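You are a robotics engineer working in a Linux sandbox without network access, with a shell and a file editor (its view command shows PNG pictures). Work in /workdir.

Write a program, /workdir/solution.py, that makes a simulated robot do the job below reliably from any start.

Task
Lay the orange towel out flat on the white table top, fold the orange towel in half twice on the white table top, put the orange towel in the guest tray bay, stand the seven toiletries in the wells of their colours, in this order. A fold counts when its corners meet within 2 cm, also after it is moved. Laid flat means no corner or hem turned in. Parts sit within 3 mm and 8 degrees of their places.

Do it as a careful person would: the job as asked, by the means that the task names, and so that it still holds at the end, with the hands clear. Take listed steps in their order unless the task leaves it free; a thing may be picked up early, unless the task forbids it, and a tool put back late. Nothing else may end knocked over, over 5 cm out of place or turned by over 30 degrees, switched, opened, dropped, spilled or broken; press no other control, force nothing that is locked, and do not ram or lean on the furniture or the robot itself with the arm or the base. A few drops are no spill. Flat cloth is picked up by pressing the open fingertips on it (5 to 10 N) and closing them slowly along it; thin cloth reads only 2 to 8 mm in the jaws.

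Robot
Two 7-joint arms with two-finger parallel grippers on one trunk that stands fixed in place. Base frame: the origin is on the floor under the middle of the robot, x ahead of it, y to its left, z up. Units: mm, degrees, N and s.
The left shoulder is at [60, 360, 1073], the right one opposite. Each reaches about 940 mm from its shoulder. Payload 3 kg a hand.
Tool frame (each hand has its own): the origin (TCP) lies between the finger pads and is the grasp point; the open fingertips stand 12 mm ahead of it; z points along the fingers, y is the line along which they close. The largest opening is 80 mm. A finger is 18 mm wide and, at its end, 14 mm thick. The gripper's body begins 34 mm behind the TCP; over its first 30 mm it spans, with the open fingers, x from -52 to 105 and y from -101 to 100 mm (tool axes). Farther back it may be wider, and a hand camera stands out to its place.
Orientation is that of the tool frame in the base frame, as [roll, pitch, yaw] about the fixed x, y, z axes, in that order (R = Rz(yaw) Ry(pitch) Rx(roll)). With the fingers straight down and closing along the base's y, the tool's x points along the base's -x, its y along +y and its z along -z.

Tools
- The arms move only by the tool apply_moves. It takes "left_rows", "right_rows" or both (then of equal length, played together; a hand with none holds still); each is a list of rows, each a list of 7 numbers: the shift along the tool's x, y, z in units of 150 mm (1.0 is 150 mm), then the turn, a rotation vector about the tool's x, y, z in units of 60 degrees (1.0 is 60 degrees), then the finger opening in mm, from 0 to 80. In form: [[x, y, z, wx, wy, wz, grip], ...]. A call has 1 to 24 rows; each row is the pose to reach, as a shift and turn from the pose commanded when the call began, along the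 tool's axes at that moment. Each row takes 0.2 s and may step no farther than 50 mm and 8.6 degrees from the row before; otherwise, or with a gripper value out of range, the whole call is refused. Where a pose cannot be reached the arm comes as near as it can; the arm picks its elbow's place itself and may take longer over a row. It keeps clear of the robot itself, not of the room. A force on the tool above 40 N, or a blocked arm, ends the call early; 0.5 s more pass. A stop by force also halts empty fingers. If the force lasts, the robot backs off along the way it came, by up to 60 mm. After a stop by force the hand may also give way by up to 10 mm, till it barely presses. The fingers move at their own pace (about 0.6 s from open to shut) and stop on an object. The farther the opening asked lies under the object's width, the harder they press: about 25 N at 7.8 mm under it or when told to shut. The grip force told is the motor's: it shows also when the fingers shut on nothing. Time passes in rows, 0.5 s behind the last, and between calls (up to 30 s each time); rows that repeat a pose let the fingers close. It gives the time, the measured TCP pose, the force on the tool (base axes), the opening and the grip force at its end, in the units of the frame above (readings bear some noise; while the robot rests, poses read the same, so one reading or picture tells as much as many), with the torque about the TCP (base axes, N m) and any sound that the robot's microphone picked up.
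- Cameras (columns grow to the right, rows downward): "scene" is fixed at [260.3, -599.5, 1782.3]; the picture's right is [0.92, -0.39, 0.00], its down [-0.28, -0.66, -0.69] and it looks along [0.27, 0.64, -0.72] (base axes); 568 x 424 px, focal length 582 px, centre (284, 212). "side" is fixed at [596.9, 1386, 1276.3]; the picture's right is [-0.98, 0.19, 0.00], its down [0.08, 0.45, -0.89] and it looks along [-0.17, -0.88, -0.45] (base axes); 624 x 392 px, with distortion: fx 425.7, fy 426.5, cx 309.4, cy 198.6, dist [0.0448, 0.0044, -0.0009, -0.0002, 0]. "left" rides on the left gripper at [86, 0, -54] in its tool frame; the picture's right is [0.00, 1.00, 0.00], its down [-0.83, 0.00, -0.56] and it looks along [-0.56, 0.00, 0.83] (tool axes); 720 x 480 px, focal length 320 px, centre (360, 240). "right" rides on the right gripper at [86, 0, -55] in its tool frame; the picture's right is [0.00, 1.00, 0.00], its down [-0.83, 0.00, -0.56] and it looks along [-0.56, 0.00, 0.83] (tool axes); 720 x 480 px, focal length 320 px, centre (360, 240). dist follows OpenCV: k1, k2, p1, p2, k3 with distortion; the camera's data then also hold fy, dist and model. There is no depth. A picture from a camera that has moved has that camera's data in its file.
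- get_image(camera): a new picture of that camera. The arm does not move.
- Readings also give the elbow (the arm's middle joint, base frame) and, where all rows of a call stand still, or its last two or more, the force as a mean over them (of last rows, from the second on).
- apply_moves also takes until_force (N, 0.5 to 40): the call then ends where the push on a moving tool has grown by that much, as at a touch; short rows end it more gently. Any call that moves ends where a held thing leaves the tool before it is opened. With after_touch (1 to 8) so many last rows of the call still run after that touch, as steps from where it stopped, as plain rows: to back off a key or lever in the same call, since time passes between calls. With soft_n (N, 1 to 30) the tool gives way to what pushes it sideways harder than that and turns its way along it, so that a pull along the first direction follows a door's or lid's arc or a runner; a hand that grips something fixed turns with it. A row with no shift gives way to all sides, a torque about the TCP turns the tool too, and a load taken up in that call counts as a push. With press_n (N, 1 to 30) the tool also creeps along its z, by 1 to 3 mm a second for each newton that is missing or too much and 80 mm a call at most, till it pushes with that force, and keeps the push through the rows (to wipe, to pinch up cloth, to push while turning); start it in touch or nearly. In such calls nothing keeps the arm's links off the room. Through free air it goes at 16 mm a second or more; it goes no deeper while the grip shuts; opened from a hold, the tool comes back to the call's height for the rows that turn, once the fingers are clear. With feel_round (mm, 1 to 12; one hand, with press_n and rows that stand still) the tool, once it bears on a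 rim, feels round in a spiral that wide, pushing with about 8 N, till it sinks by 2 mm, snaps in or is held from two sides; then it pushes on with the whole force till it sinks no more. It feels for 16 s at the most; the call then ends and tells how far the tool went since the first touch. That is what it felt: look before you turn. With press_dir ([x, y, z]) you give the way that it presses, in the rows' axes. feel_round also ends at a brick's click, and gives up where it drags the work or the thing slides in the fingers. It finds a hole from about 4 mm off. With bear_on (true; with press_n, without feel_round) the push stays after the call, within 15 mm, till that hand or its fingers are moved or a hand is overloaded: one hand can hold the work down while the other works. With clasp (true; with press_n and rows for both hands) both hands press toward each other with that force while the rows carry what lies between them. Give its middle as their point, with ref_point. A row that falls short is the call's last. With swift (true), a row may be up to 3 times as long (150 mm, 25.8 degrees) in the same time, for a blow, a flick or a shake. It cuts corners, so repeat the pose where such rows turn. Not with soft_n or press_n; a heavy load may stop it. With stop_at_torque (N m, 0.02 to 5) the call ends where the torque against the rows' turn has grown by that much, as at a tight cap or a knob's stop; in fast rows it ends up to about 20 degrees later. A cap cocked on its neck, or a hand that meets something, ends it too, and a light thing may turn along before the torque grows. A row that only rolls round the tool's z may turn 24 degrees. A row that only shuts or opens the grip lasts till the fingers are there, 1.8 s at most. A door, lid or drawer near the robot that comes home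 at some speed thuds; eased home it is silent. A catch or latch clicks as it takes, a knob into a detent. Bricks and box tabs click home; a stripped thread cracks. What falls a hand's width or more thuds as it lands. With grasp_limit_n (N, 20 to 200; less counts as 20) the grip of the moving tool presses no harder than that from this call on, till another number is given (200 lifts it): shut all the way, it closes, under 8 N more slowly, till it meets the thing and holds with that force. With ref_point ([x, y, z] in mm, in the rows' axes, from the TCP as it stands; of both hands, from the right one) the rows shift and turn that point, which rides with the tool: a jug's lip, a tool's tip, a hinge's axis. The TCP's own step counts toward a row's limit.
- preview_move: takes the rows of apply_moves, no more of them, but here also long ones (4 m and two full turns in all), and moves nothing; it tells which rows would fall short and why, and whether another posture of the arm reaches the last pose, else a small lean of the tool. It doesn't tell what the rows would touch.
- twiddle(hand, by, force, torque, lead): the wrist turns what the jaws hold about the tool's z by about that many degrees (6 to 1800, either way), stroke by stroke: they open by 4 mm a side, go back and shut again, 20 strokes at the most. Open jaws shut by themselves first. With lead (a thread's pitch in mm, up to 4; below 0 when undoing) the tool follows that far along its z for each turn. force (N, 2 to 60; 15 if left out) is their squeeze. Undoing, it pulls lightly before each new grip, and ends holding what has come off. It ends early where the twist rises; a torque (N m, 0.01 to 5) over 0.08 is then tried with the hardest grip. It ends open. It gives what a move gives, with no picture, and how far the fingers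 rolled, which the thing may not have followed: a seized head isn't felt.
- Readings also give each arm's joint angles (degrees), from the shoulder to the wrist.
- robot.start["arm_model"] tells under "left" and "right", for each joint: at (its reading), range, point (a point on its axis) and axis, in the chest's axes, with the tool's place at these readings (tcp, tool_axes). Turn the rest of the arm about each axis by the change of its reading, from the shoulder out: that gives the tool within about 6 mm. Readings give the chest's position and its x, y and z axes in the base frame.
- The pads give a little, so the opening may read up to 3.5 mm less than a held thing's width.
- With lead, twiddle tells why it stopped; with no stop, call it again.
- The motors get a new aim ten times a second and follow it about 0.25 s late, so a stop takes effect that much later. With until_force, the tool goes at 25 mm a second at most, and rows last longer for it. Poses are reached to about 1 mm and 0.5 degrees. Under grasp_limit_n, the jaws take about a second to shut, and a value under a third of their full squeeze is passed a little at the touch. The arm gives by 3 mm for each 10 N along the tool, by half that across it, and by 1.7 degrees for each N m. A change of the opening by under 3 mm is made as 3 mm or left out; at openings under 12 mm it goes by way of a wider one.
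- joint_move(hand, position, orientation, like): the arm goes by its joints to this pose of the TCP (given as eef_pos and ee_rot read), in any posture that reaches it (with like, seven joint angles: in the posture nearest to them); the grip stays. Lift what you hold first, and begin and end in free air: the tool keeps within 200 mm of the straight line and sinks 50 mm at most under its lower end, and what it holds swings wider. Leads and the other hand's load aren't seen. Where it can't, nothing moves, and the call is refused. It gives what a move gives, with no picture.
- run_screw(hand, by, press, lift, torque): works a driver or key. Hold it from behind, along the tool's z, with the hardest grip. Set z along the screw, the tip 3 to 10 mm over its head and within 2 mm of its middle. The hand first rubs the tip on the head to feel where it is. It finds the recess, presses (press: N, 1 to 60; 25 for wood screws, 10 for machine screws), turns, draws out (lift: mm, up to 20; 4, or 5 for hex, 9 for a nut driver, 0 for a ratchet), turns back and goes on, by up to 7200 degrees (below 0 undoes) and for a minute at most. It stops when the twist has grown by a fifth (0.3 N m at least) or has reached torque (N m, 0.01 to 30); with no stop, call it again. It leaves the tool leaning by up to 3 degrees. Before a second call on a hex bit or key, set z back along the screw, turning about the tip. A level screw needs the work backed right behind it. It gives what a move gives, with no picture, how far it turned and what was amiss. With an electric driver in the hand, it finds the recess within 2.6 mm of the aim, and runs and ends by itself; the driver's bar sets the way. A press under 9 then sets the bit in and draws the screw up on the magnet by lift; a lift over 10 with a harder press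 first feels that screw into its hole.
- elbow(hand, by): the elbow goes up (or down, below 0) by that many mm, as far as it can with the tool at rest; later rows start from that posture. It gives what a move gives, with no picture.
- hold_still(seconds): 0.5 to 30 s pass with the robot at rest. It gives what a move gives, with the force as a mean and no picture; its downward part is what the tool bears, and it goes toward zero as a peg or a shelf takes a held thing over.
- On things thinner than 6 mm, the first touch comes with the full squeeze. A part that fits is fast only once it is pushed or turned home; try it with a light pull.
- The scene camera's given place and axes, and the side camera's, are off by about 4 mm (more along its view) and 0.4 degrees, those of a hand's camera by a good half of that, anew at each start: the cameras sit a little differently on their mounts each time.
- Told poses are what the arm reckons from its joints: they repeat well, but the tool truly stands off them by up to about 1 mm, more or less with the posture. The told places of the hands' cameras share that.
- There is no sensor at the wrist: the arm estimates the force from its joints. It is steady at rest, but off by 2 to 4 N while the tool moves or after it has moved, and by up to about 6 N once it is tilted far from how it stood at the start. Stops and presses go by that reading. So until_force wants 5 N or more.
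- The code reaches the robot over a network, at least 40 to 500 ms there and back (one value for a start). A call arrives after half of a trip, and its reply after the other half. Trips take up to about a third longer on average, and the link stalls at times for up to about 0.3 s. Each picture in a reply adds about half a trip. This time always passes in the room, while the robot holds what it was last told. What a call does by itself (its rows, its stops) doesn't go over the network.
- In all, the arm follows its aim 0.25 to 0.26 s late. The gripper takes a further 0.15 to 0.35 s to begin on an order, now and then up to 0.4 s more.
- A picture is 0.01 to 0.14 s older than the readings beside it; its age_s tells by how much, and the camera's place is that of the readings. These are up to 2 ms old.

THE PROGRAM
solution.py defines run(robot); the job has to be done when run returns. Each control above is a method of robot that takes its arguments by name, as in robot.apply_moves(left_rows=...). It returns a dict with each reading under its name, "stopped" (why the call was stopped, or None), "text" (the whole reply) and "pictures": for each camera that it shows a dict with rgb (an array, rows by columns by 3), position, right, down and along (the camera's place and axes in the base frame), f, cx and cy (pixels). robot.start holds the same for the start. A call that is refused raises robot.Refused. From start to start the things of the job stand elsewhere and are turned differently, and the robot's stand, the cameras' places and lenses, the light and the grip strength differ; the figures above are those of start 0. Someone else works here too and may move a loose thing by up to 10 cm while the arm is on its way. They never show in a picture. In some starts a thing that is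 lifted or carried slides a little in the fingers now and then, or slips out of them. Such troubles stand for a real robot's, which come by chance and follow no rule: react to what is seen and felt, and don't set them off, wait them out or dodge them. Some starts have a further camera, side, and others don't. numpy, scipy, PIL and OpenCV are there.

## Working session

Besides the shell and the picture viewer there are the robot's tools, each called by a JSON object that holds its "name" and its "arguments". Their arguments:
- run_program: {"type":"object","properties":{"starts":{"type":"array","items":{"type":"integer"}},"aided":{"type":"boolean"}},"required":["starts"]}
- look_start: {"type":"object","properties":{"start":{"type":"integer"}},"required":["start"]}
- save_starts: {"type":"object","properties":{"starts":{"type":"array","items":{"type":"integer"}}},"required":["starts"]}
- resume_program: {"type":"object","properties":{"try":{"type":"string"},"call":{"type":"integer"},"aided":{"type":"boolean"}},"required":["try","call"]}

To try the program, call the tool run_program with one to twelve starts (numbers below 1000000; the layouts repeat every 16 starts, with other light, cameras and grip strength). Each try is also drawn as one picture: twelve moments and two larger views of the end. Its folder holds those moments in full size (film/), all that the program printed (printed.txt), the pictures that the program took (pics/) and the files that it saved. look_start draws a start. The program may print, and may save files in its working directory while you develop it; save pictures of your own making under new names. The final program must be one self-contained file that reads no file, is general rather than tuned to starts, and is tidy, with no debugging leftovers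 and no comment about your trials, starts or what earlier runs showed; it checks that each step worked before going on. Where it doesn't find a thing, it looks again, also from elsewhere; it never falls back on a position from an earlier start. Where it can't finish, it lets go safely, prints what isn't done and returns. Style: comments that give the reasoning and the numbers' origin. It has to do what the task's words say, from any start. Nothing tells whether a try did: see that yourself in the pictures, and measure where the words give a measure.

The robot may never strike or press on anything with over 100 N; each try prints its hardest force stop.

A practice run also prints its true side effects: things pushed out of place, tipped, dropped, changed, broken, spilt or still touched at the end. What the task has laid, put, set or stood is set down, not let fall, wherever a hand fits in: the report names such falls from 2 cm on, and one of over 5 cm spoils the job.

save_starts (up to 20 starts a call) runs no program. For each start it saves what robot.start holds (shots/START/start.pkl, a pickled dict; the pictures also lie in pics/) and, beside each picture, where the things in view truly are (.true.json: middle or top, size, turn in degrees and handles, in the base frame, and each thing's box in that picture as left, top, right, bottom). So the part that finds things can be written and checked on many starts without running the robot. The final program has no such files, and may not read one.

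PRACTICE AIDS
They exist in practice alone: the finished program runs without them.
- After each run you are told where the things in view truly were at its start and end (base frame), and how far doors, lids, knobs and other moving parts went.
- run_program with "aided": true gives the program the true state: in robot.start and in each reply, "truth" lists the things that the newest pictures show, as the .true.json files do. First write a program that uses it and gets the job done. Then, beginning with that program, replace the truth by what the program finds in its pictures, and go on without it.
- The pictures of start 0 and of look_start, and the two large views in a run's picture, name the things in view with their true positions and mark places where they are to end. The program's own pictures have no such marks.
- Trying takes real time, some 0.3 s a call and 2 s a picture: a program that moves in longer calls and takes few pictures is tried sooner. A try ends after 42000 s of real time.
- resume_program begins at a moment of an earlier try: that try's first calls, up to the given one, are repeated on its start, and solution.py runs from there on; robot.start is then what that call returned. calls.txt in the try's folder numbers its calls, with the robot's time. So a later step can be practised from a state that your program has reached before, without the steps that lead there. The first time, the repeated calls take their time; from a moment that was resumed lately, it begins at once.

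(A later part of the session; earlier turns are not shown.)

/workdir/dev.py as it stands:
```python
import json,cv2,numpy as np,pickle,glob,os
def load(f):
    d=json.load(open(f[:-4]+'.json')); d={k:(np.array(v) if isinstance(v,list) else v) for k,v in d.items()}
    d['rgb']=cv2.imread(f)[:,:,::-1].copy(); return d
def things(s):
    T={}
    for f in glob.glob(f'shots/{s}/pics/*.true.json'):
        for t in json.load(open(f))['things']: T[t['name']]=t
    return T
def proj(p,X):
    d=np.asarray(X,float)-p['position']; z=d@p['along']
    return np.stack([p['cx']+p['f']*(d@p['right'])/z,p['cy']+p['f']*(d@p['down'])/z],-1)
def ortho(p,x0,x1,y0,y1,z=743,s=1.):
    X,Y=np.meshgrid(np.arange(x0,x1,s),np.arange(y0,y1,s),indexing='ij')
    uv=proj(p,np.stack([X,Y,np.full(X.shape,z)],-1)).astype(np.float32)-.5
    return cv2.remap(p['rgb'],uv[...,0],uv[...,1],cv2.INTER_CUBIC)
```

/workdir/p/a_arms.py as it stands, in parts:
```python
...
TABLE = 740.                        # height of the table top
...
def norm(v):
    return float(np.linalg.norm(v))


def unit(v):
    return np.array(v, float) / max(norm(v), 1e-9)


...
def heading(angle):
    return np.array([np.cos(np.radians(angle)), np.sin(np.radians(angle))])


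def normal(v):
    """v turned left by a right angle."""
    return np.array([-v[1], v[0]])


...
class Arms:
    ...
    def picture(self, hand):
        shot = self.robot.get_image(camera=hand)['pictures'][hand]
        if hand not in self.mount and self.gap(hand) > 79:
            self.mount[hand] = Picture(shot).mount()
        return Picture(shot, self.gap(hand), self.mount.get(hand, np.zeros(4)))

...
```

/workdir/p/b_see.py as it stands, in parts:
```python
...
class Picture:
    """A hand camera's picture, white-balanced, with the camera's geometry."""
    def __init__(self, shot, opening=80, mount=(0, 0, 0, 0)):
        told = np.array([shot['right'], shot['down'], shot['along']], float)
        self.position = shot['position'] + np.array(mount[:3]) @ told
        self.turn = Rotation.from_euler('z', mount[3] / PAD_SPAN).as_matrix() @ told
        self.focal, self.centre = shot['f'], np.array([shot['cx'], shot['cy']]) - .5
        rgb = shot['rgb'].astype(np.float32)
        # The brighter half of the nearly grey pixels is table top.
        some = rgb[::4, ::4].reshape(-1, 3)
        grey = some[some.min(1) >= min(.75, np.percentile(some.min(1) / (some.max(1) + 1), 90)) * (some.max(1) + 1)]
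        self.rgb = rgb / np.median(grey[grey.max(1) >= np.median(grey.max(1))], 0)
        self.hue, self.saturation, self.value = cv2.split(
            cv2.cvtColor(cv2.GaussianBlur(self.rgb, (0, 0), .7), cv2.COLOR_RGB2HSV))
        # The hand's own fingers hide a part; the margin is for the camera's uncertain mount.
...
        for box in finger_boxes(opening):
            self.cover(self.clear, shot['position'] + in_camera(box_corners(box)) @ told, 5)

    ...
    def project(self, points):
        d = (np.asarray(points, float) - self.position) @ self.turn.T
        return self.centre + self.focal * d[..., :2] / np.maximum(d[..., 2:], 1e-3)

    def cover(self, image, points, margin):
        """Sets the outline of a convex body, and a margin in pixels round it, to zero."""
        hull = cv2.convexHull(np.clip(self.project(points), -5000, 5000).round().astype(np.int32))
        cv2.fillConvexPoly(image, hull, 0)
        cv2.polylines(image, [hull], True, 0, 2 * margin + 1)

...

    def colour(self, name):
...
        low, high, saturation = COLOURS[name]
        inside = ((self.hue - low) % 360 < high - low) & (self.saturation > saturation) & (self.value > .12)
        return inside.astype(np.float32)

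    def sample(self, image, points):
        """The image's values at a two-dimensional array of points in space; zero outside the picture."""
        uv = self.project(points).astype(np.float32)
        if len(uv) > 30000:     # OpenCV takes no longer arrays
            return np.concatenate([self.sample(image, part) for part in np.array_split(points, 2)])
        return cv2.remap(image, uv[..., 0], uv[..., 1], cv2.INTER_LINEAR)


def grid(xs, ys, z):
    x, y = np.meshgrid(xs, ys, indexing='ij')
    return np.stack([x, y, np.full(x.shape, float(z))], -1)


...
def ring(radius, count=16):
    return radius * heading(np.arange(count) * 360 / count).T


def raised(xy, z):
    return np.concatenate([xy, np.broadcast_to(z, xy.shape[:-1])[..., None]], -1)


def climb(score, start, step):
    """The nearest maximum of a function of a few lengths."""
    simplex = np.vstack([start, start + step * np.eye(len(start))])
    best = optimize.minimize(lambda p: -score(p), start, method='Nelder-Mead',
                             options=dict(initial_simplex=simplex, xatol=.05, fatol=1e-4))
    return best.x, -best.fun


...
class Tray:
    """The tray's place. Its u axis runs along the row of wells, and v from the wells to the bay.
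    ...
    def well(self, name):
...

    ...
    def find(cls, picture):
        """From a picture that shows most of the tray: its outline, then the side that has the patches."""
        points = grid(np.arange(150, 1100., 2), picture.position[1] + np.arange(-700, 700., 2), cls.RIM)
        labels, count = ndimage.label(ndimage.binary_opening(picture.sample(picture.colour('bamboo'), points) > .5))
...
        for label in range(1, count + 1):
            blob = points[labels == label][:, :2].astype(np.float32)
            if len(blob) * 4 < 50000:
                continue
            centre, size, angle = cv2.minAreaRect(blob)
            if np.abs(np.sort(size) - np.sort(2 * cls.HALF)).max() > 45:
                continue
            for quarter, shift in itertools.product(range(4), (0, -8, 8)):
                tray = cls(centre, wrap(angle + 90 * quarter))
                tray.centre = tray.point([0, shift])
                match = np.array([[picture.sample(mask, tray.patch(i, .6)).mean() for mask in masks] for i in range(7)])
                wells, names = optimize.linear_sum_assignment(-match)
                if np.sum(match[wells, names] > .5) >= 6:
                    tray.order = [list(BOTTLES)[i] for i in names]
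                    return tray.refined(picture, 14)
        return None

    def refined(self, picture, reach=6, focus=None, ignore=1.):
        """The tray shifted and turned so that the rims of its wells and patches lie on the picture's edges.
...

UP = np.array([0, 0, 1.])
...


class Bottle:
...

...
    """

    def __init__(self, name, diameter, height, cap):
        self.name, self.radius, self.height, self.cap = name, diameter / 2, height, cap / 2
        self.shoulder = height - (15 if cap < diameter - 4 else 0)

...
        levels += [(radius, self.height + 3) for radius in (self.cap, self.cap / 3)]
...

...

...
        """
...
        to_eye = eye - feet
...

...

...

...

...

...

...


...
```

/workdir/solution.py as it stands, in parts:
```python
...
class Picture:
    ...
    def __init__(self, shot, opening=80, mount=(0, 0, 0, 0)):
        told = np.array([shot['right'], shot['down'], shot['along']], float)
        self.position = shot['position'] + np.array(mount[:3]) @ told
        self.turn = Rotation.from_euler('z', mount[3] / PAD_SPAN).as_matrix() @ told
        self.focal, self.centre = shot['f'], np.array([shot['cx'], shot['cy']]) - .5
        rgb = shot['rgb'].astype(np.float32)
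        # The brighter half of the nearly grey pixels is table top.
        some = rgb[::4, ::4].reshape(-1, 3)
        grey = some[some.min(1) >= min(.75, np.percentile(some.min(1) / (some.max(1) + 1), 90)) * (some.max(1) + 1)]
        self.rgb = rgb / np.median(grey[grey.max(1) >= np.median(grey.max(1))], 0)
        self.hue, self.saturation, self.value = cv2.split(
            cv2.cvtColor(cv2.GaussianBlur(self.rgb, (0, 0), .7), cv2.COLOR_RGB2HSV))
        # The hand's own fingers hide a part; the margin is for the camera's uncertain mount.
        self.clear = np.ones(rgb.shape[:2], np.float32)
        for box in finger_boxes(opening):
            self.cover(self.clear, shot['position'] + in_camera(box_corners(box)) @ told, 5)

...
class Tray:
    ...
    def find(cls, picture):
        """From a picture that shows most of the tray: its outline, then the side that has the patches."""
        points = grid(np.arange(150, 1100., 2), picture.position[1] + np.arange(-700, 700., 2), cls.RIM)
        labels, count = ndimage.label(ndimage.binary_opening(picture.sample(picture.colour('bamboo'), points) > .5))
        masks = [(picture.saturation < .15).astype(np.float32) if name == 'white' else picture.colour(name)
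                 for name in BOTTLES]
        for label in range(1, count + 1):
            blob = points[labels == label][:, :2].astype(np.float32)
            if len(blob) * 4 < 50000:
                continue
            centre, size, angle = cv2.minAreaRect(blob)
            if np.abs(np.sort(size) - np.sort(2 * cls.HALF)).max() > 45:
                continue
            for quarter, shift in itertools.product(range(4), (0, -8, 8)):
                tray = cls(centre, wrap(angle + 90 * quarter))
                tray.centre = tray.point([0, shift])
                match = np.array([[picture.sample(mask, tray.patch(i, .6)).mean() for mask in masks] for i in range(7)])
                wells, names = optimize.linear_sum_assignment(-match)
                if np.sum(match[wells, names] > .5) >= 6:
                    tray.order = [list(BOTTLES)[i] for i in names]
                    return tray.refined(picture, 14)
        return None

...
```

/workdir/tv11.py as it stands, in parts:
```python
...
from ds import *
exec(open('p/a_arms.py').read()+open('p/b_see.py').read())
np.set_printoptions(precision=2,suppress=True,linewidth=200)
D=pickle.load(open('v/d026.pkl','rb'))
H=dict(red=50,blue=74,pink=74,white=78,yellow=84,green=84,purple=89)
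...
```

```bash
cd /workdir && python3 - <<'EOF'
b=open('p/b_see.py').read()
i=b.index('class Bottle:')
b=b[:i]+'''class Bottle:
    """A toiletry: a cylinder with a cap, 15 high, on a bevelled shoulder. Sizes as measured in pictures.

    Its place is given by `foot`, the middle of its bottom, and `axis`, the unit vector toward its cap.
    """

    def __init__(self, name, diameter, height, cap):
        self.name, self.radius, self.height, self.cap = name, diameter / 2, height, cap / 2
        self.shoulder = height - (15 if cap < diameter - 4 else 0)

    def body(self, foot, axis=UP):
        """Points all over the surface."""
        levels = [(self.radius, along) for along in np.linspace(0, self.shoulder + 3, 7)]
        levels += [(radius, self.height + 3) for radius in (self.cap, self.cap / 3)]
        points = np.vstack([raised(ring(radius, 12), along) for radius, along in levels])
        return foot + Rotation.align_vectors([axis], [UP])[0].apply(points)

    def surface(self, eye, feet, axes, spots):
        """Points and directions on the bottle for each place, as the eye faces it.

        Each spot is (radius, height, angle from the side that faces the eye, runs along the axis).
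        """
        radius, along, angle, straight = np.array(spots, float).T
        to_eye = eye - feet
        near = to_eye - np.sum(to_eye * axes, -1, keepdims=True) * axes
        distance = np.linalg.norm(near, axis=-1, keepdims=True) + 1e-6
        near /= distance
        # From close by, the silhouette lies a little short of a right angle from the near side.
        angle = np.radians(angle) - straight * np.sign(angle) * np.arcsin(np.minimum(radius / distance, 1))
        near, side, axes = near[:, None], np.cross(axes, near)[:, None], np.broadcast_to(axes, feet.shape)[:, None]
        c, s = np.cos(angle)[..., None], np.sin(angle)[..., None]
        points = feet[:, None] + along[:, None] * axes + radius[:, None] * (c * near + s * side)
        return points, np.where(straight[:, None] > 0, axes, c * side - s * near)

    def edges(self, low, high):
        """The spots on the bottle's edges between two heights: foot, sides, the cap's base, sides and top."""
        spots = [(self.radius, 0, angle, 0) for angle in np.linspace(-70, 70, 9)]
        spots += [(self.radius, along, angle, 1) for along in np.linspace(4, self.shoulder - 6, 7) for angle in (-90, 90)]
        spots += [(self.cap, self.height, angle, 0) for angle in range(-165, 180, 30)]
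        if self.shoulder < self.height:
            spots += [(self.cap + .5, self.shoulder, angle, 0) for angle in np.linspace(-60, 60, 5)]
            spots += [(self.cap, self.height - down, angle, 1) for down in (3, 6) for angle in (-90, 90)]
        return [spot for spot in spots if low <= spot[1] <= high]

    def skin(self, low, high):
        """Spots that the label leaves bare."""
        spots = [(self.cap, self.height - down, angle, 0) for down in (2, 9) for angle in (-45, 0, 45)]
        spots += [(self.cap / 2, self.height, angle, 0) for angle in (-90, 0, 90)]
        spots += [(self.radius, 3, angle, 0) for angle in (-35, 0, 35)]
        return [spot for spot in spots if low <= spot[1] <= high]

    def match(self, picture, feet, axes, blur, span=(0, 99)):
        """For each place, how well the edges lie along the picture's, up to 1. Without blur: how sharply."""
        points, along = self.surface(picture.position, feet, axes, self.edges(*span))
        dx, dy = np.moveaxis(picture.project(points + along) - picture.project(points), -1, 0)
        xx, xy, yy = np.moveaxis(picture.sample(picture.slopes(blur), points), -1, 0)
        across = np.maximum(xx * dy ** 2 - 2 * xy * dx * dy + yy * dx ** 2, 0) / (dx ** 2 + dy ** 2 + 1e-9)
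        return np.mean((2 * across - xx - yy) / (xx + yy + FAINT_EDGE ** 2) if blur else across ** .25, axis=1)

    def find(self, picture, feet, axes=UP, ignore=1., span=(0, 99)):
        """The best of the given places, refined along the table: (foot, axis, score up to 1)."""
        axes = np.broadcast_to(axes, feet.shape)
        mask = picture.colour(self.name) * picture.clear * ignore
        uv = picture.project(feet + min(span[1], self.height) * .9 * axes)
        keep = np.all((uv > 0) & (uv < mask.shape[::-1]), axis=1)
        if keep.any():
            skin = picture.sample(mask, self.surface(picture.position, feet[keep], axes[keep], self.skin(*span))[0]).mean(1)
            keep[keep] = skin > .7
        if not keep.any():
            return feet[0], axes[0], 0.
        feet, axes = feet[keep], axes[keep]
        best = np.argmax(self.match(picture, feet, axes, 2., span))
        lying = abs(axes[best, 2]) < .5

        def place(p):       # p: shift along x and y and, if lying, a swing of the cap's end
            axis = unit(axes[best] + np.cross(UP, axes[best]) * p[-1] * lying / self.height)
            return (feet[best] + [p[0], p[1], 0])[None], axis[None]

        p, score = climb(lambda q: self.match(picture, *place(q), 1., span)[0], np.zeros(2 + lying), 1.5)
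        foot, axis = place(climb(lambda q: self.match(picture, *place(q), 0, span)[0], p, .5)[0])
        return foot[0], axis[0], score


BOTTLES = {bottle.name: bottle for bottle in (
    Bottle('red', 34, 47, 33), Bottle('blue', 32, 71, 25), Bottle('pink', 32, 71, 25), Bottle('white', 28, 75.5, 20.5),
    Bottle('yellow', 28, 81, 21), Bottle('green', 28, 81, 21), Bottle('purple', 25, 86, 18))}
'''
b=b.replace('''    def colour(self, name):
''','''    def slopes(self, blur):
        """The products xx, xy and yy of the colours' slopes along columns and rows, blurred by some pixels."""
        if blur not in self.blurred:
            smooth = cv2.GaussianBlur(np.sqrt(self.rgb), (0, 0), 1.)
            x, y = (cv2.Sobel(smooth, -1, *order, scale=1 / 8) for order in ((1, 0), (0, 1)))
            products = np.stack([(x * x).sum(2), (x * y).sum(2), (y * y).sum(2)], -1) * self.clear[..., None]
            self.blurred[blur] = cv2.GaussianBlur(products, (0, 0), blur) if blur else products
        return self.blurred[blur]

    def colour(self, name):
        if name == 'white':
            return ((self.saturation < .17) & (self.value > .3)).astype(np.float32)
''')
b=b.replace("""        self.clear = np.ones(rgb.shape[:2], np.float32)
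""","""        self.clear, self.blurred = np.ones(rgb.shape[:2], np.float32), {}
""")
b=b.replace("UP = np.array([0, 0, 1.])\n","UP = np.array([0, 0, 1.])\nFAINT_EDGE = .006       # slope per pixel just above the cameras' grain\n")
b=b.replace("""        masks = [(picture.saturation < .15).astype(np.float32) if name == 'white' else picture.colour(name)
                 for name in BOTTLES]""","""        masks = [picture.colour(name) for name in BOTTLES]""")
open('p/b_see.py','w').write(b)
EOF
cat > tv12.py <<'EOF'
import sys,pickle,time
from ds import *
exec(open('p/a_arms.py').read()+open('p/b_see.py').read())
np.set_printoptions(precision=1,suppress=True,linewidth=200)
D=pickle.load(open('v/d026.pkl','rb')); order=['red','white','purple','pink','blue','yellow','green']
def rot(e):
    yaw=e['rot'][2]+180; return np.array([heading(yaw),normal(heading(yaw))])
mode=sys.argv[1]; R={}
for e in D:
    if e['kind']!=mode or e['choice'] is None: continue
    n=e['choice'][0]; b=BOTTLES[n]; c=e['T'][n]['c']
    if mode=='hover':
        if norm(c[:2]-e['tcp'][:2])>15 or str(e['T'][n]['tilt'])!='0' or e['gap']<79: continue
        p=Picture(load(e['f']),e['gap'],e['mount'])
        feet=grid(*(e['tcp'][:2,None]+np.arange(-40,41,2.)),TABLE).reshape(-1,3)
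        f,a,sc=b.find(p,feet); err=rot(e)@(f[:2]-c[:2])
        far=feet[np.linalg.norm(feet[:,:2]-c[:2],axis=1)>25]; fs=b.find(p,far)
        R.setdefault(n,[]).append([*err,sc,fs[2] if norm(fs[0][:2]-c[:2])>8 else 0])
        if norm(err)>3 or sc<.5: print(e['run'][-2:],e['call'],n,e['choice'][2],err,round(sc,2))
    else:
        if int(e['T'][n]['tilt'])>1: continue
        p=Picture(load(e['f']),e['gap'],e['mount']); H=b.height+3
        z=c[2]-H/2 if mode=='low' else 766
        feet=grid(*(e['tcp'][:2,None]+np.arange(-10,11,1.)),z).reshape(-1,3)
        f,a,sc=b.find(p,feet,span=(0,12)); err=rot(e)@(f[:2]-c[:2])
        ig=np.ones_like(p.clear); p.cover(ig,b.body(f),3)
        for m in order:
            if m!=n and abs(e['T'][m]['c'][1]-e['tray'][1]+118.6)<4: p.cover(ig,BOTTLES[m].body(raised(e['T'][m]['c'][:2],746)),3)
        t0=Tray(e['tray'],0,order); t=t0.refined(p,4,n,ig); we=rot(e)@(t.well(n)-t0.well(n))
        R.setdefault(n,[]).append([*(err-we),sc,we[0]])
        if norm(err-we)>2.5 or sc<.5: print(e['run'][-2:],e['call'],n,e['choice'][2],err,we,round(sc,2),round(t.match,2))
np.set_printoptions(precision=2)
for n,r in R.items():
    r=np.array(r); print(n,len(r),'mean',r.mean(0),'sd',r.std(0),'min',r[:,2].min().round(2),'max4',r[:,3].max().round(2))
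EOF
time python3 tv12.py hover; time python3 tv12.py low
```

```text
yellow 30 mean [-0.49 -0.24  0.89  0.  ] sd [0.7  0.34 0.01 0.  ] min 0.87 max4 0.0
red 15 mean [-0.22 -0.32  0.92  0.04] sd [1.21 0.81 0.02 0.09] min 0.88 max4 0.27
pink 11 mean [-0.09  0.02  0.85  0.  ] sd [0.95 0.66 0.03 0.  ] min 0.8 max4 0.0
white 27 mean [ 0.03 -0.6   0.81  0.3 ] sd [0.66 0.35 0.05 0.06] min 0.67 max4 0.5
green 12 mean [ 0.47 -0.38  0.87  0.  ] sd [0.69 0.63 0.02 0.  ] min 0.84 max4 0.0
blue 15 mean [ 0.24 -0.51  0.89  0.  ] sd [0.85 0.64 0.02 0.  ] min 0.86 max4 0.0
purple 10 mean [ 0.18 -0.37  0.87  0.  ] sd [0.94 0.72 0.03 0.  ] min 0.8 max4 0.0
32 50 red 0 [2.2 0.6] [-3.   0.8] 0.98 0.86
32 90 pink 0 [20.2 -2.3] [-2.2  1.1] 0.48 0.75
32 103 white 12 [11.5  1.5] [-1.2  0.3] 0.27 0.81
32 247 green 0 [7.6 0.4] [-0.6  0.5] 0.35 0.87
32 301 blue 22 [  2.6 -14.1] [-1.4  0.4] 0.0 0.76
35 19 pink 0 [ -9.1 -10.2] [-1.6  0.2] 0.0 0.79
36 31 pink 0 [ 8.5 -7.6] [-2.5  0.9] 0.18 0.82
36 145 green 0 [17.7  0.3] [-2.3  0.3] 0.56 0.87
36 233 red -15 [-11.9 -10.5] [-2.5  1. ] 0.0 0.79
36 250 red -15 [-10.9 -10.4] [-2.7  0.9] 0.0 0.79
37 31 blue 0 [14.3  2.5] [-1.  -0.1] 0.54 0.84
37 130 purple 12 [-0.8  0.5] [2.  2.7] 0.86 0.6
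38 31 pink 0 [ 9.6 -2. ] [-0.4  0.4] 0.33 0.82
38 113 green 0 [10.3  2. ] [-0.8  0.5] 0.31 0.88
40 87 pink 0 [  0.  -14.5] [-0.2  0.4] 0.0 0.8
40 163 red -15 [ 8.8 -3.5] [-0.7  0.2] 0.34 0.91
40 188 red -15 [11.9 -3. ] [-0.8 -0.1] 0.43 0.89
40 205 red -15 [10.2 -2.7] [-0.7  0.2] 0.43 0.9
41 75 green 0 [  3.5 -14.6] [-0.6  1.2] 0.0 0.84
41 179 pink -15 [ -2.5 -13.5] [-0.6  0.4] 0.0 0.69
42 47 pink 12 [ -0.9 -14.1] [-1.   1.2] 0.0 0.78
43 55 green 0 [7.4 0.5] [-0.6  0.5] 0.45 0.88
43 79 red -15 [3.8 0.2] [-0.8  0.1] 0.66 0.89
yellow 10 mean [ 1.04 -0.82  0.89 -1.14] sd [0.43 0.33 0.05 0.96] min 0.82 max4 -0.01
red 16 mean [ 2.16 -2.38  0.66 -1.5 ] sd [5.67 3.59 0.32 0.77] min 0.0 max4 -0.65
pink 12 mean [ 3.33 -5.86  0.46 -1.34] sd [7.39 6.08 0.4  0.77] min 0.0 max4 -0.24
white 10 mean [ 2.29 -0.43  0.88 -1.05] sd [3.49 0.7  0.21 0.98] min 0.27 max4 0.85
purple 11 mean [ 0.54 -1.15  0.89 -0.91] sd [1.14 0.47 0.02 1.13] min 0.86 max4 1.96
green 11 mean [ 4.77 -1.82  0.63 -0.8 ] sd [6.23 4.47 0.3  0.77] min 0.0 max4 0.52
blue 13 mean [ 1.85 -1.62  0.81 -1.08] sd [4.12 3.84 0.26 0.62] min 0.0 max4 0.09
real	0m18.054s
user	0m17.491s
sys	0m0.360s

real	0m12.319s
user	0m12.108s
sys	0m0.273s
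```

```bash
cd /workdir && cat > tv13.py <<'EOF'
import sys,pickle
from ds import *
exec(open('p/a_arms.py').read()+open('p/b_see.py').read())
np.set_printoptions(precision=2,suppress=True,linewidth=200)
D=pickle.load(open('v/d026.pkl','rb')); ims=[]
for a in sys.argv[1:]:
    s,c=a.split(':'); e=[e for e in D if e['run'].endswith(s) and e['call']==int(c)][0]
    p=Picture(load(e['f']),e['gap'],e['mount']); n=e['choice'][0]; b=BOTTLES[n]; c=e['T'][n]['c']
    foot=c-[0,0,b.height/2+1.5]; P=b.surface(p.position,foot[None],UP,b.skin(0,12))[0]
    print(a,n,[p.sample(x,P)[0] for x in (p.hue,p.saturation,p.value,p.clear)])
    im=np.clip(p.rgb*170,0,255).astype(np.uint8)[:,:,::-1].copy(); im[p.clear<.5]//=2
    for q in p.project(P[0]): cv2.circle(im,tuple(q.astype(int)),2,(255,255,0),-1)
    ims.append(cv2.resize(im,(510,340)))
cv2.imwrite('v/m.jpg',np.vstack([np.hstack(ims[i:i+3]) for i in range(0,len(ims),3)]))
EOF
python3 tv13.py 35:19 41:75 36:233 32:103 37:31 32:301
```

```text
35:19 pink [array([353.13, 348.09, 347.95], dtype=float32), array([0.43, 0.44, 0.42], dtype=float32), array([0.88, 0.87, 0.91], dtype=float32), array([1., 1., 1.], dtype=float32)]
41:75 green [array([115.39,  99.54,  80.33], dtype=float32), array([0.54, 0.58, 0.66], dtype=float32), array([0.48, 0.42, 0.27], dtype=float32), array([1., 1., 1.], dtype=float32)]
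36:233 red [array([31.81, 15.7 , 14.12], dtype=float32), array([0.05, 0.03, 0.04], dtype=float32), array([0.86, 0.81, 0.93], dtype=float32), array([1., 1., 1.], dtype=float32)]
32:103 white [array([32.62, 22.  ,  2.44], dtype=float32), array([0.08, 0.13, 0.71], dtype=float32), array([0.72, 0.43, 0.62], dtype=float32), array([1., 1., 1.], dtype=float32)]
37:31 blue [array([224.69, 230.45, 250.22], dtype=float32), array([0.65, 0.54, 0.46], dtype=float32), array([0.56, 0.44, 0.26], dtype=float32), array([1., 1., 1.], dtype=float32)]
32:301 blue [array([226.81, 230.47, 263.32], dtype=float32), array([0.58, 0.58, 0.53], dtype=float32), array([0.37, 0.34, 0.17], dtype=float32), array([1., 1., 1.], dtype=float32)]
```

View /workdir/v/m.jpg

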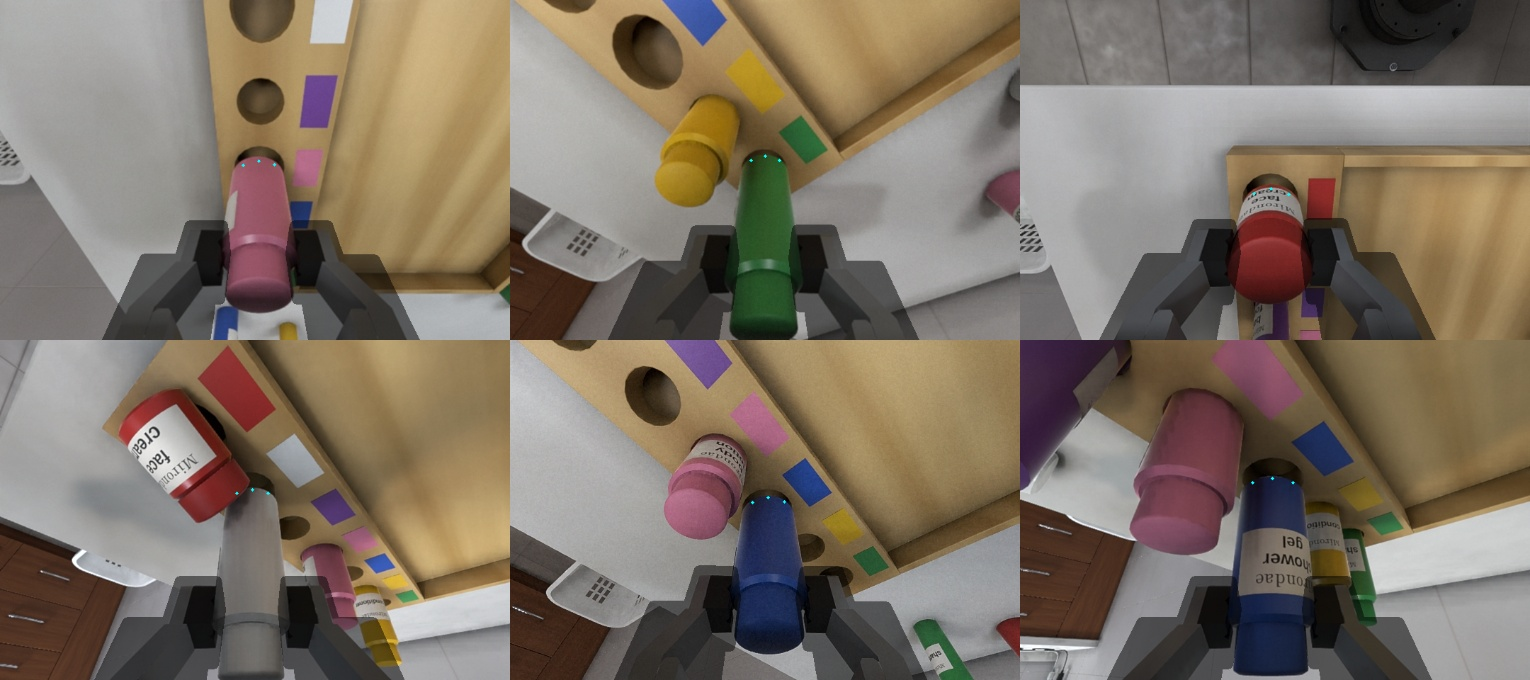

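```bash
cd /workdir && python3 - <<'EOF'
b=open('p/b_see.py').read()
i=b.index('    def edges(self'); j=b.index('BOTTLES = ')
b=b[:i]+'''    def edges(self, low, high):
        """The spots on the bottle's edges between two heights: bevelled foot, sides, the cap's base, sides and top."""
        spots = [(self.radius, 1.5, angle, 0) for angle in np.linspace(-70, 70, 9)]
        spots += [(self.radius, along, angle, 1) for along in np.linspace(4, self.shoulder - 6, 7) for angle in (-90, 90)]
        spots += [(self.cap, self.height, angle, 0) for angle in range(-165, 180, 30)]
        if self.shoulder < self.height:
            spots += [(self.cap + .5, self.shoulder, angle, 0) for angle in np.linspace(-60, 60, 5)]
            spots += [(self.cap, self.height - down, angle, 1) for down in (3, 6) for angle in (-90, 90)]
        return [spot for spot in spots if low <= spot[1] <= high]

    def match(self, picture, feet, axes, blur, span=(0, 99)):
        """For each place, how well the edges lie along the picture's, up to 1. Without blur: how sharply."""
        points, along = self.surface(picture.position, feet, axes, self.edges(*span))
        dx, dy = np.moveaxis(picture.project(points + along) - picture.project(points), -1, 0)
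        xx, xy, yy = np.moveaxis(picture.sample(picture.slopes(blur), points), -1, 0)
        across = np.maximum(xx * dy ** 2 - 2 * xy * dx * dy + yy * dx ** 2, 0) / (dx ** 2 + dy ** 2 + 1e-9)
        return np.mean((2 * across - xx - yy) / (xx + yy + FAINT_EDGE ** 2) if blur else across ** .25, axis=1)

    def refined(self, picture, foot, axis, span):
        """The place shifted along the table, and swung if the bottle lies, till it fits best; and a score."""
        lying = abs(axis[2]) < .5

        def place(p):
            swung = unit(axis + np.cross(UP, axis) * p[-1] * lying / self.height)
            return (foot + [p[0], p[1], 0])[None], swung[None]

        p, score = climb(lambda q: self.match(picture, *place(q), 1., span)[0], np.zeros(2 + lying), 1.)
        feet, axes = place(climb(lambda q: self.match(picture, *place(q), 0, span)[0], p, .5)[0])
        return feet[0], axes[0], score

    def find(self, picture, feet, axes=UP, ignore=1., span=(0, 99)):
        """The best of the places at which the cap has the right colour: (foot, axis, score up to 1)."""
        axes = np.broadcast_to(axes, feet.shape)
        mask = picture.colour(self.name) * picture.clear * ignore
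        keep = picture.sample(mask, (feet + (self.height - 5) * axes)[:, None])[:, 0] > .5
        if keep.any():
            cap = [(self.cap * .8, self.height - down, angle, 0) for down in (1, 6, 12) for angle in (-50, 0, 50)]
            keep[keep] = picture.sample(mask, self.surface(picture.position, feet[keep], axes[keep], cap)[0]).mean(1) > .7
        if not keep.any():
            return feet[0], axes[0], 0.
        best = np.argmax(self.match(picture, feet[keep], axes[keep], 2., span))
        return self.refined(picture, feet[keep][best], axes[keep][best], span)

    def held_foot(self, picture, expected):
        """Where the foot of the held bottle is, if it is at the expected height; and a score.

        The whole bottle is fitted first, at any slide, so that the rims of label and well can't be taken
        for its foot. Then the foot's near edge alone is fitted and followed along its line of sight.
        """
        feet = expected + np.array(list(itertools.product(*[np.arange(-9, 9.1, 1.5)] * 3)))
        foot = feet[np.argmax(self.match(picture, feet, UP, 1.))]
        foot, _, score = self.refined(picture, foot, UP, (0, 20))
        sight = foot + raised(self.radius * unit((picture.position - foot)[:2]), 0) - picture.position
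        return foot + sight * (expected[2] - foot[2]) / sight[2], score


'''+b[j:]
open('p/b_see.py','w').write(b)
t=open('tv12.py').read()
t=t.replace("""        feet=grid(*(e['tcp'][:2,None]+np.arange(-10,11,1.)),z).reshape(-1,3)
        f,a,sc=b.find(p,feet,span=(0,12));""","""        f,sc=b.held_foot(p,raised(e['tcp'][:2],z));""").replace("norm(err-we)>2.5","norm(err-we+[0,.6])>1.8").replace("if int(e['T'][n]['tilt'])>1","if int(e['T'][n]['tilt'])>(mode=='low')")
open('tv12.py','w').write(t)
EOF
python3 tv12.py hover & python3 tv12.py low > v/low.txt; wait; cat v/low.txt; python3 tv12.py rim | tail -40
```

```text
yellow 30 mean [-0.54 -0.24  0.89  0.04] sd [0.75 0.34 0.01 0.1 ] min 0.86 max4 0.29
red 15 mean [-0.29 -0.32  0.91  0.  ] sd [1.07 0.82 0.02 0.  ] min 0.87 max4 0.0
pink 11 mean [-0.03  0.01  0.84  0.2 ] sd [0.91 0.66 0.02 0.15] min 0.79 max4 0.38
white 27 mean [ 0.08 -0.57  0.81  0.3 ] sd [0.85 0.36 0.05 0.06] min 0.67 max4 0.52
green 12 mean [ 0.43 -0.38  0.86  0.03] sd [0.7  0.65 0.01 0.08] min 0.83 max4 0.23
blue 15 mean [ 0.12 -0.51  0.87  0.06] sd [1.09 0.64 0.02 0.13] min 0.85 max4 0.35
purple 10 mean [ 0.23 -0.36  0.85  0.09] sd [0.98 0.72 0.03 0.12] min 0.78 max4 0.28
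32 50 red 0 [-9.2 -0. ] [-2.5  0.9] 0.93 0.72
32 301 blue 22 [15.5  1. ] [-1.5  0.2] 0.41 0.77
33 31 red 0 [-7.9 -0.9] [-0.6  0.3] 0.93 0.7
33 68 pink 12 [-1.1  1.1] [-1.6 -0.2] 0.8 0.61
35 55 red 0 [-9.  -0.9] [-2.   0.1] 0.92 0.73
36 170 red 12 [2.2 0.7] [-0.6  0.2] 0.88 0.79
36 233 red -15 [-8.5 -0.3] [-2.4  1.2] 0.92 0.51
36 250 red -15 [-7.8 -0.3] [-2.4  1.1] 0.91 0.5
38 31 pink 0 [-6.9 -0.4] [-0.3  0.4] 0.94 0.82
38 55 red 0 [-10.2   0.2] [0.1 0.6] 0.89 0.72
39 19 green 0 [-8.6 -0.3] [-1.6  1.2] 0.96 0.91
40 31 green 0 [ 4.3 -0.4] [0.5 0. ] 0.55 0.91
40 188 red -15 [-5.6 -1. ] [-0.6 -0.3] 0.92 0.64
41 19 purple 0 [-8.4 -0.5] [-0.9  0.2] 0.97 0.82
42 59 red 12 [-11.6   0.3] [-0.9  0.8] 0.92 0.83
42 121 red 12 [-14.5   0.2] [-1.4  0.5] 0.77 0.83
42 410 blue 22 [-2.5 -1.3] [-0.3 -0.5] 0.87 0.49
43 79 red -15 [-6.7  0.1] [-1.3  0.1] 0.9 0.61
yellow 10 mean [ 0.02 -0.84  0.89 -1.16] sd [0.38 0.38 0.05 0.94] min 0.79 max4 -0.07
red 16 mean [-4.62 -0.71  0.89 -1.3 ] sd [4.53 0.57 0.05 0.86] min 0.77 max4 0.1
pink 12 mean [-0.41 -0.75  0.94 -1.34] sd [1.93 0.77 0.05 0.79] min 0.8 max4 -0.26
white 10 mean [ 0.25 -0.56  0.93 -1.07] sd [0.43 0.43 0.05 1.  ] min 0.83 max4 0.84
purple 11 mean [-0.83 -0.93  0.9  -1.16] sd [2.16 0.43 0.04 0.68] min 0.8 max4 -0.17
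green 11 mean [-0.29 -1.07  0.81 -0.78] sd [2.43 0.39 0.11 0.77] min 0.55 max4 0.55
blue 13 mean [ 1.26 -0.74  0.86 -1.1 ] sd [4.61 0.54 0.14 0.63] min 0.41 max4 0.12
32 340 blue 22 [7.5 0. ] [-1.3  0.5] 0.41 0.75
32 344 blue 22 [10.1  0.7] [-1.3  0.2] 0.43 0.76
35 167 yellow 0 [-4.6 -0.6] [-1.7  0.2] 0.95 0.87
36 173 red 12 [3.4 0. ] [-1.2  0.5] 0.89 0.84
36 177 red 12 [3.4 1. ] [-1.1  0.3] 0.87 0.84
36 181 red 12 [3.4 0.7] [-1.2  0.4] 0.86 0.83
36 185 red 12 [3.4 1.3] [-1.2  0.2] 0.9 0.84
36 189 red 12 [2.6 1. ] [-1.3  0.3] 0.9 0.85
36 193 red 12 [2.9 0.7] [-1.3  0.4] 0.88 0.84
36 197 red 12 [3.5 0.4] [-1.1  0.2] 0.88 0.83
36 201 red 12 [3.7 0.8] [-1.2  0.2] 0.88 0.83
36 205 red 12 [3.4 0.5] [-1.2  0.3] 0.89 0.84
36 209 red 12 [3.6 0.9] [-1.4  0.5] 0.88 0.84
36 213 red 12 [3.5 0.5] [-1.3  0.3] 0.82 0.84
36 217 red 12 [3.  1.1] [-1.3  0.5] 0.86 0.84
37 46 blue 0 [ 6.4 -0.9] [-1.2 -0.4] 0.59 0.82
39 70 red 0 [-9.1  1.6] [-1.9  1.3] 0.85 0.64
41 34 yellow 0 [-2.5  0. ] [-0.5  0.3] 0.93 0.88
41 46 yellow 0 [-2.1 -0.9] [-0.3  0.3] 0.96 0.88
41 78 green 0 [-4.   0.4] [-0.8  1. ] 0.92 0.89
42 62 red 12 [-9.   0.7] [-0.9  1. ] 0.84 0.8
43 22 yellow 0 [-4.   0.5] [-0.7  0.3] 0.95 0.86
43 62 green 0 [-4.2 -0.5] [-0.7  0.4] 0.92 0.89
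43 157 blue 22 [ 7.8 -0.9] [-1.6 -0.2] 0.49 0.79
yellow 24 mean [-0.47 -0.95  0.91 -1.33] sd [1.1  0.47 0.08 0.71] min 0.57 max4 -0.35
blue 25 mean [ 1.98 -0.77  0.81 -1.22] sd [3.3  0.48 0.17 0.3 ] min 0.41 max4 -0.46
green 10 mean [-0.79 -0.87  0.86 -1.27] sd [1.4  0.3  0.04 0.75] min 0.78 max4 -0.66
red 18 mean [ 2.22  0.09  0.87 -1.39] sd [3.94 0.62 0.04 0.42] min 0.73 max4 -0.94
purple 2 mean [-0.76 -0.56  0.87 -0.66] sd [0.18 0.09 0.04 0.25] min 0.82 max4 -0.41
white 1 mean [-0.67 -1.11  0.93 -1.93] sd [0. 0. 0. 0.] min 0.93 max4 -1.93
```

```bash
cd /workdir && python3 - <<'EOF'
b=open('p/b_see.py').read()
i=b.index('    def held_foot(self'); j=b.index('BOTTLES = ')
b=b[:i]+'''    def held_foot(self, picture, expected):
        """Where the foot of the held bottle is, if it is at the expected height; and a score.

        The rims of the label and of the well run alongside the foot's edge, which is the outermost
        one that has no wood on its inner side.
        """
        near, span = raised(unit((picture.position - expected)[:2]), 0), (0, 20)
        feet = expected + np.outer(np.arange(8, -8, -.5), near)
        wood = (np.abs(picture.hue - 33) < 20) & (picture.saturation > .2) & (picture.colour(self.name) < .5)
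        inner = self.surface(picture.position, feet, UP, [(self.radius - 2, 1.5, a, 0) for a in range(-30, 31, 10)])[0]
        score = self.match(picture, feet, UP, .7, (0, 2)) * (1 - picture.sample(wood.astype(np.float32), inner).mean(1))
        foot = feet[np.argmax((score > .8 * score.max()) & (score == ndimage.maximum_filter1d(score, 5)))]
        foot, _, score = self.refined(picture, foot, UP, span)
        return foot, score


'''+b[j:]
b=b.replace("""        near, span = raised(unit((picture.position - expected)[:2]), 0), (0, 20)""","""        near = raised(unit((picture.position - expected)[:2]), 0)""").replace("self.refined(picture, foot, UP, span)\n        return foot, score","self.refined(picture, foot, UP, (0, 20))\n        return foot, score")
open('p/b_see.py','w').write(b)
EOF
python3 tv12.py low
```

```text
33 68 pink 12 [-1.2  1.1] [-1.6 -0.2] 0.83 0.61
36 170 red 12 [2.3 0.4] [-0.8  0.3] 0.89 0.79
36 250 red -15 [-0.6 -0. ] [-2.5  1.1] 0.97 0.85
41 75 green 0 [-3.4 -0.8] [-0.6  1.2] 0.91 0.9
42 410 blue 22 [-2.6 -1.4] [-0.3 -0.5] 0.9 0.49
yellow 10 mean [ 0.03 -0.86  0.89 -1.16] sd [0.38 0.36 0.06 0.95] min 0.79 max4 -0.06
red 16 mean [ 0.45 -0.83  0.9  -1.45] sd [0.92 0.46 0.07 0.8 ] min 0.68 max4 -0.39
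pink 12 mean [ 0.05 -0.7   0.94 -1.35] sd [0.45 0.82 0.04 0.78] min 0.83 max4 -0.24
white 10 mean [ 0.19 -0.59  0.94 -1.07] sd [0.39 0.45 0.05 0.99] min 0.83 max4 0.82
purple 11 mean [-0.18 -0.94  0.9  -1.16] sd [0.41 0.44 0.03 0.67] min 0.83 max4 -0.19
green 11 mean [-0.43 -1.17  0.85 -0.79] sd [0.91 0.4  0.07 0.77] min 0.72 max4 0.52
blue 13 mean [ 0.01 -0.77  0.9  -1.1 ] sd [0.93 0.26 0.05 0.61] min 0.77 max4 0.05
```

```bash
cd /workdir && grep -n -A28 "choice None" runs/026_start37/log.txt | cut -c1-230 | head -40; echo; grep -A9 "^edges" runs/026_start43/log.txt | cut -c1-200;  grep -A9 "^edges" runs/026_start41/log.txt | cut -c1-200; tail -3 runs/026_start43/log.txt
```

```text
268:choice None
269-[153] apply 4s t=237.0  R [ 818.9 -256.3  859.6] [-180.   22. -160.] F [ 0.4 -0.8 -0.4] gap 79.6 [-13  48  23  90 -24  25   0] 
270-[154] get_i 1s t=None {'camera': 'right'} 
271-[155] apply 2s t=239.6  R [ 823.5 -256.8  803.2] [-178.   23. -159.] F [-6.4 -0.9 28.3] gap 53.4 [-10  55  19  86 -29  20   4] 
272-     TRUTH red face cream pot [839.0, -310.0, 765.0] 1
273-[156] apply 2s t=241.1  R [ 820.2 -257.4  783.4] [-180.   22. -160.] F [ 1.2 -0.8 -0.1] gap 0.0 [-11  57  21  86 -28  20   2] 
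274-     TRUTH red face cream pot [833.0, -301.0, 757.0] 90
275-[157] apply 1s t=242.6  R [ 820.3 -257.5  783.6] [-180.   22. -160.] F [ 1.2 -0.9 -0.1] gap 53.8 [-11  57  21  86 -28  20   2] 
276-     TRUTH red face cream pot [842.0, -328.0, 757.0] 90
277-[158] apply 2s t=244.1  R [ 820.2 -256.9  859. ] [-180.   22. -160.] F [ 2.1 -0.1 -0.8] gap 53.8 [-14  49  24  89 -25  25   1] 
278-TROUBLE the fingers missed the red bottle
279-[159] apply 3s t=247.9  R [ 800.9 -258.3  869.2] [ 180.    9. -160.] F [ 0.6 -1.8 -0.2] gap 56.9 [-12  48  25  84 -22  44  -1] row 4 (right hand): the arm was blocked (hand on something outside)
280-TROUBLE the arm was stopped: stopped in row 4 (right hand): the arm was blocked (hand on something outside); the commanded pose is now the measured one
281-[160] apply 2s t=249.9  R [ 789.1 -258.7  876.3] [ 180.    6. -160.] F [-0.3 -0.6 -0.9] gap 80.0 [-12  46  25  85 -22  48  -1] row 3 (right hand): the arm was blocked
282-TROUBLE the arm was stopped: stopped in row 3 (right hand): the arm was blocked; the commanded pose is now the measured one
283-[161] apply 1s t=251.0  R [ 786.1 -259.5  887. ] [ 180.    2. -160.] F [-0.1 -0.4 -0.8] gap 80.0 [-11  47  25  81 -21  55  -1] row 3 (right hand): the arm was blocked
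284-TROUBLE the arm was stopped: stopped in row 3 (right hand): the arm was blocked; the commanded pose is now the measured one
285-[162] apply 2s t=252.8  R [ 772.2 -261.4  885.5] [ 180.    1. -160.] F [ 0.3 -1.   1.3] gap 80.0 [-11  44  25  85 -21  54  -1] row 2 (right hand): the arm was blocked (hand on something outside)
286-TROUBLE the arm was stopped: stopped in row 2 (right hand): the arm was blocked (hand on something outside); the commanded pose is now the measured one
287-[163] apply 2s t=255.5  R [ 481.3 -368.8  977.8] [ 180.  -34. -180.] F [-1.1  0.   2.1] gap 80.0 [-24   7  24 123  -3  85   1] 
288-[164] get_i 1s t=None {'camera': 'right'} 

edges 286.28 945.57 -659.8 539.87 tray [ 491.3 -350.5] -0.12 bare [-679.8  360.2] [[-289.8   60.2]
 [ 140.2  340.2]]
    green [ 599.3 -562.7] [ 0.3 -1.7]
    yellow [ 747.1 -361.2] [ 3.1 -5.2]
    blue [ 880.8 -431.9] [ 3.8 -6.9]
    purple [ 681.3 -149.9] [1.3 0.1]
    red [700.7 -79.9] [1.7 0.1]
    white [733.2  18.1] [1.2 2.1]
    pink [ 850.1 -257.2] [ 4.1 -1.2]
choice ('yellow', 'right', 0)
edges 285.21 938.38 -609.2 592.18 tray [ 488.2 -300. ] 0.07 bare [-619.2  410.8] [[-239.2  110.8]
 [ 190.8  380.8]]
    red [ 789.5 -223.6] [-1.5 -0.6]
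    pink [ 783.1 -280.7] [0.1 0.3]
    white [ 693.7 -250.9] [-1.3  1.1]
    blue [706.4 -85.3] [0.4 1.7]
    green [ 717.8 -146.1] [-0.2  0.9]
    purple [ 752.1 -490.5] [-0.9 -2.5]
    yellow [ 622.7 -103. ] [-0.3 -2. ]
choice ('purple', 'right', 0)
TROUBLE no bottle can be grasped
[221] apply 3s t=297.6  R [ 528.6 -468.1  977.3] [-180.  -34.  180.] F [ 2.6 -1.6 -3. ] gap 80.0 [ 18  17 -31 111   1  87 -14] 
[222] get_i 1s t=None {'camera': 'right'} 
```

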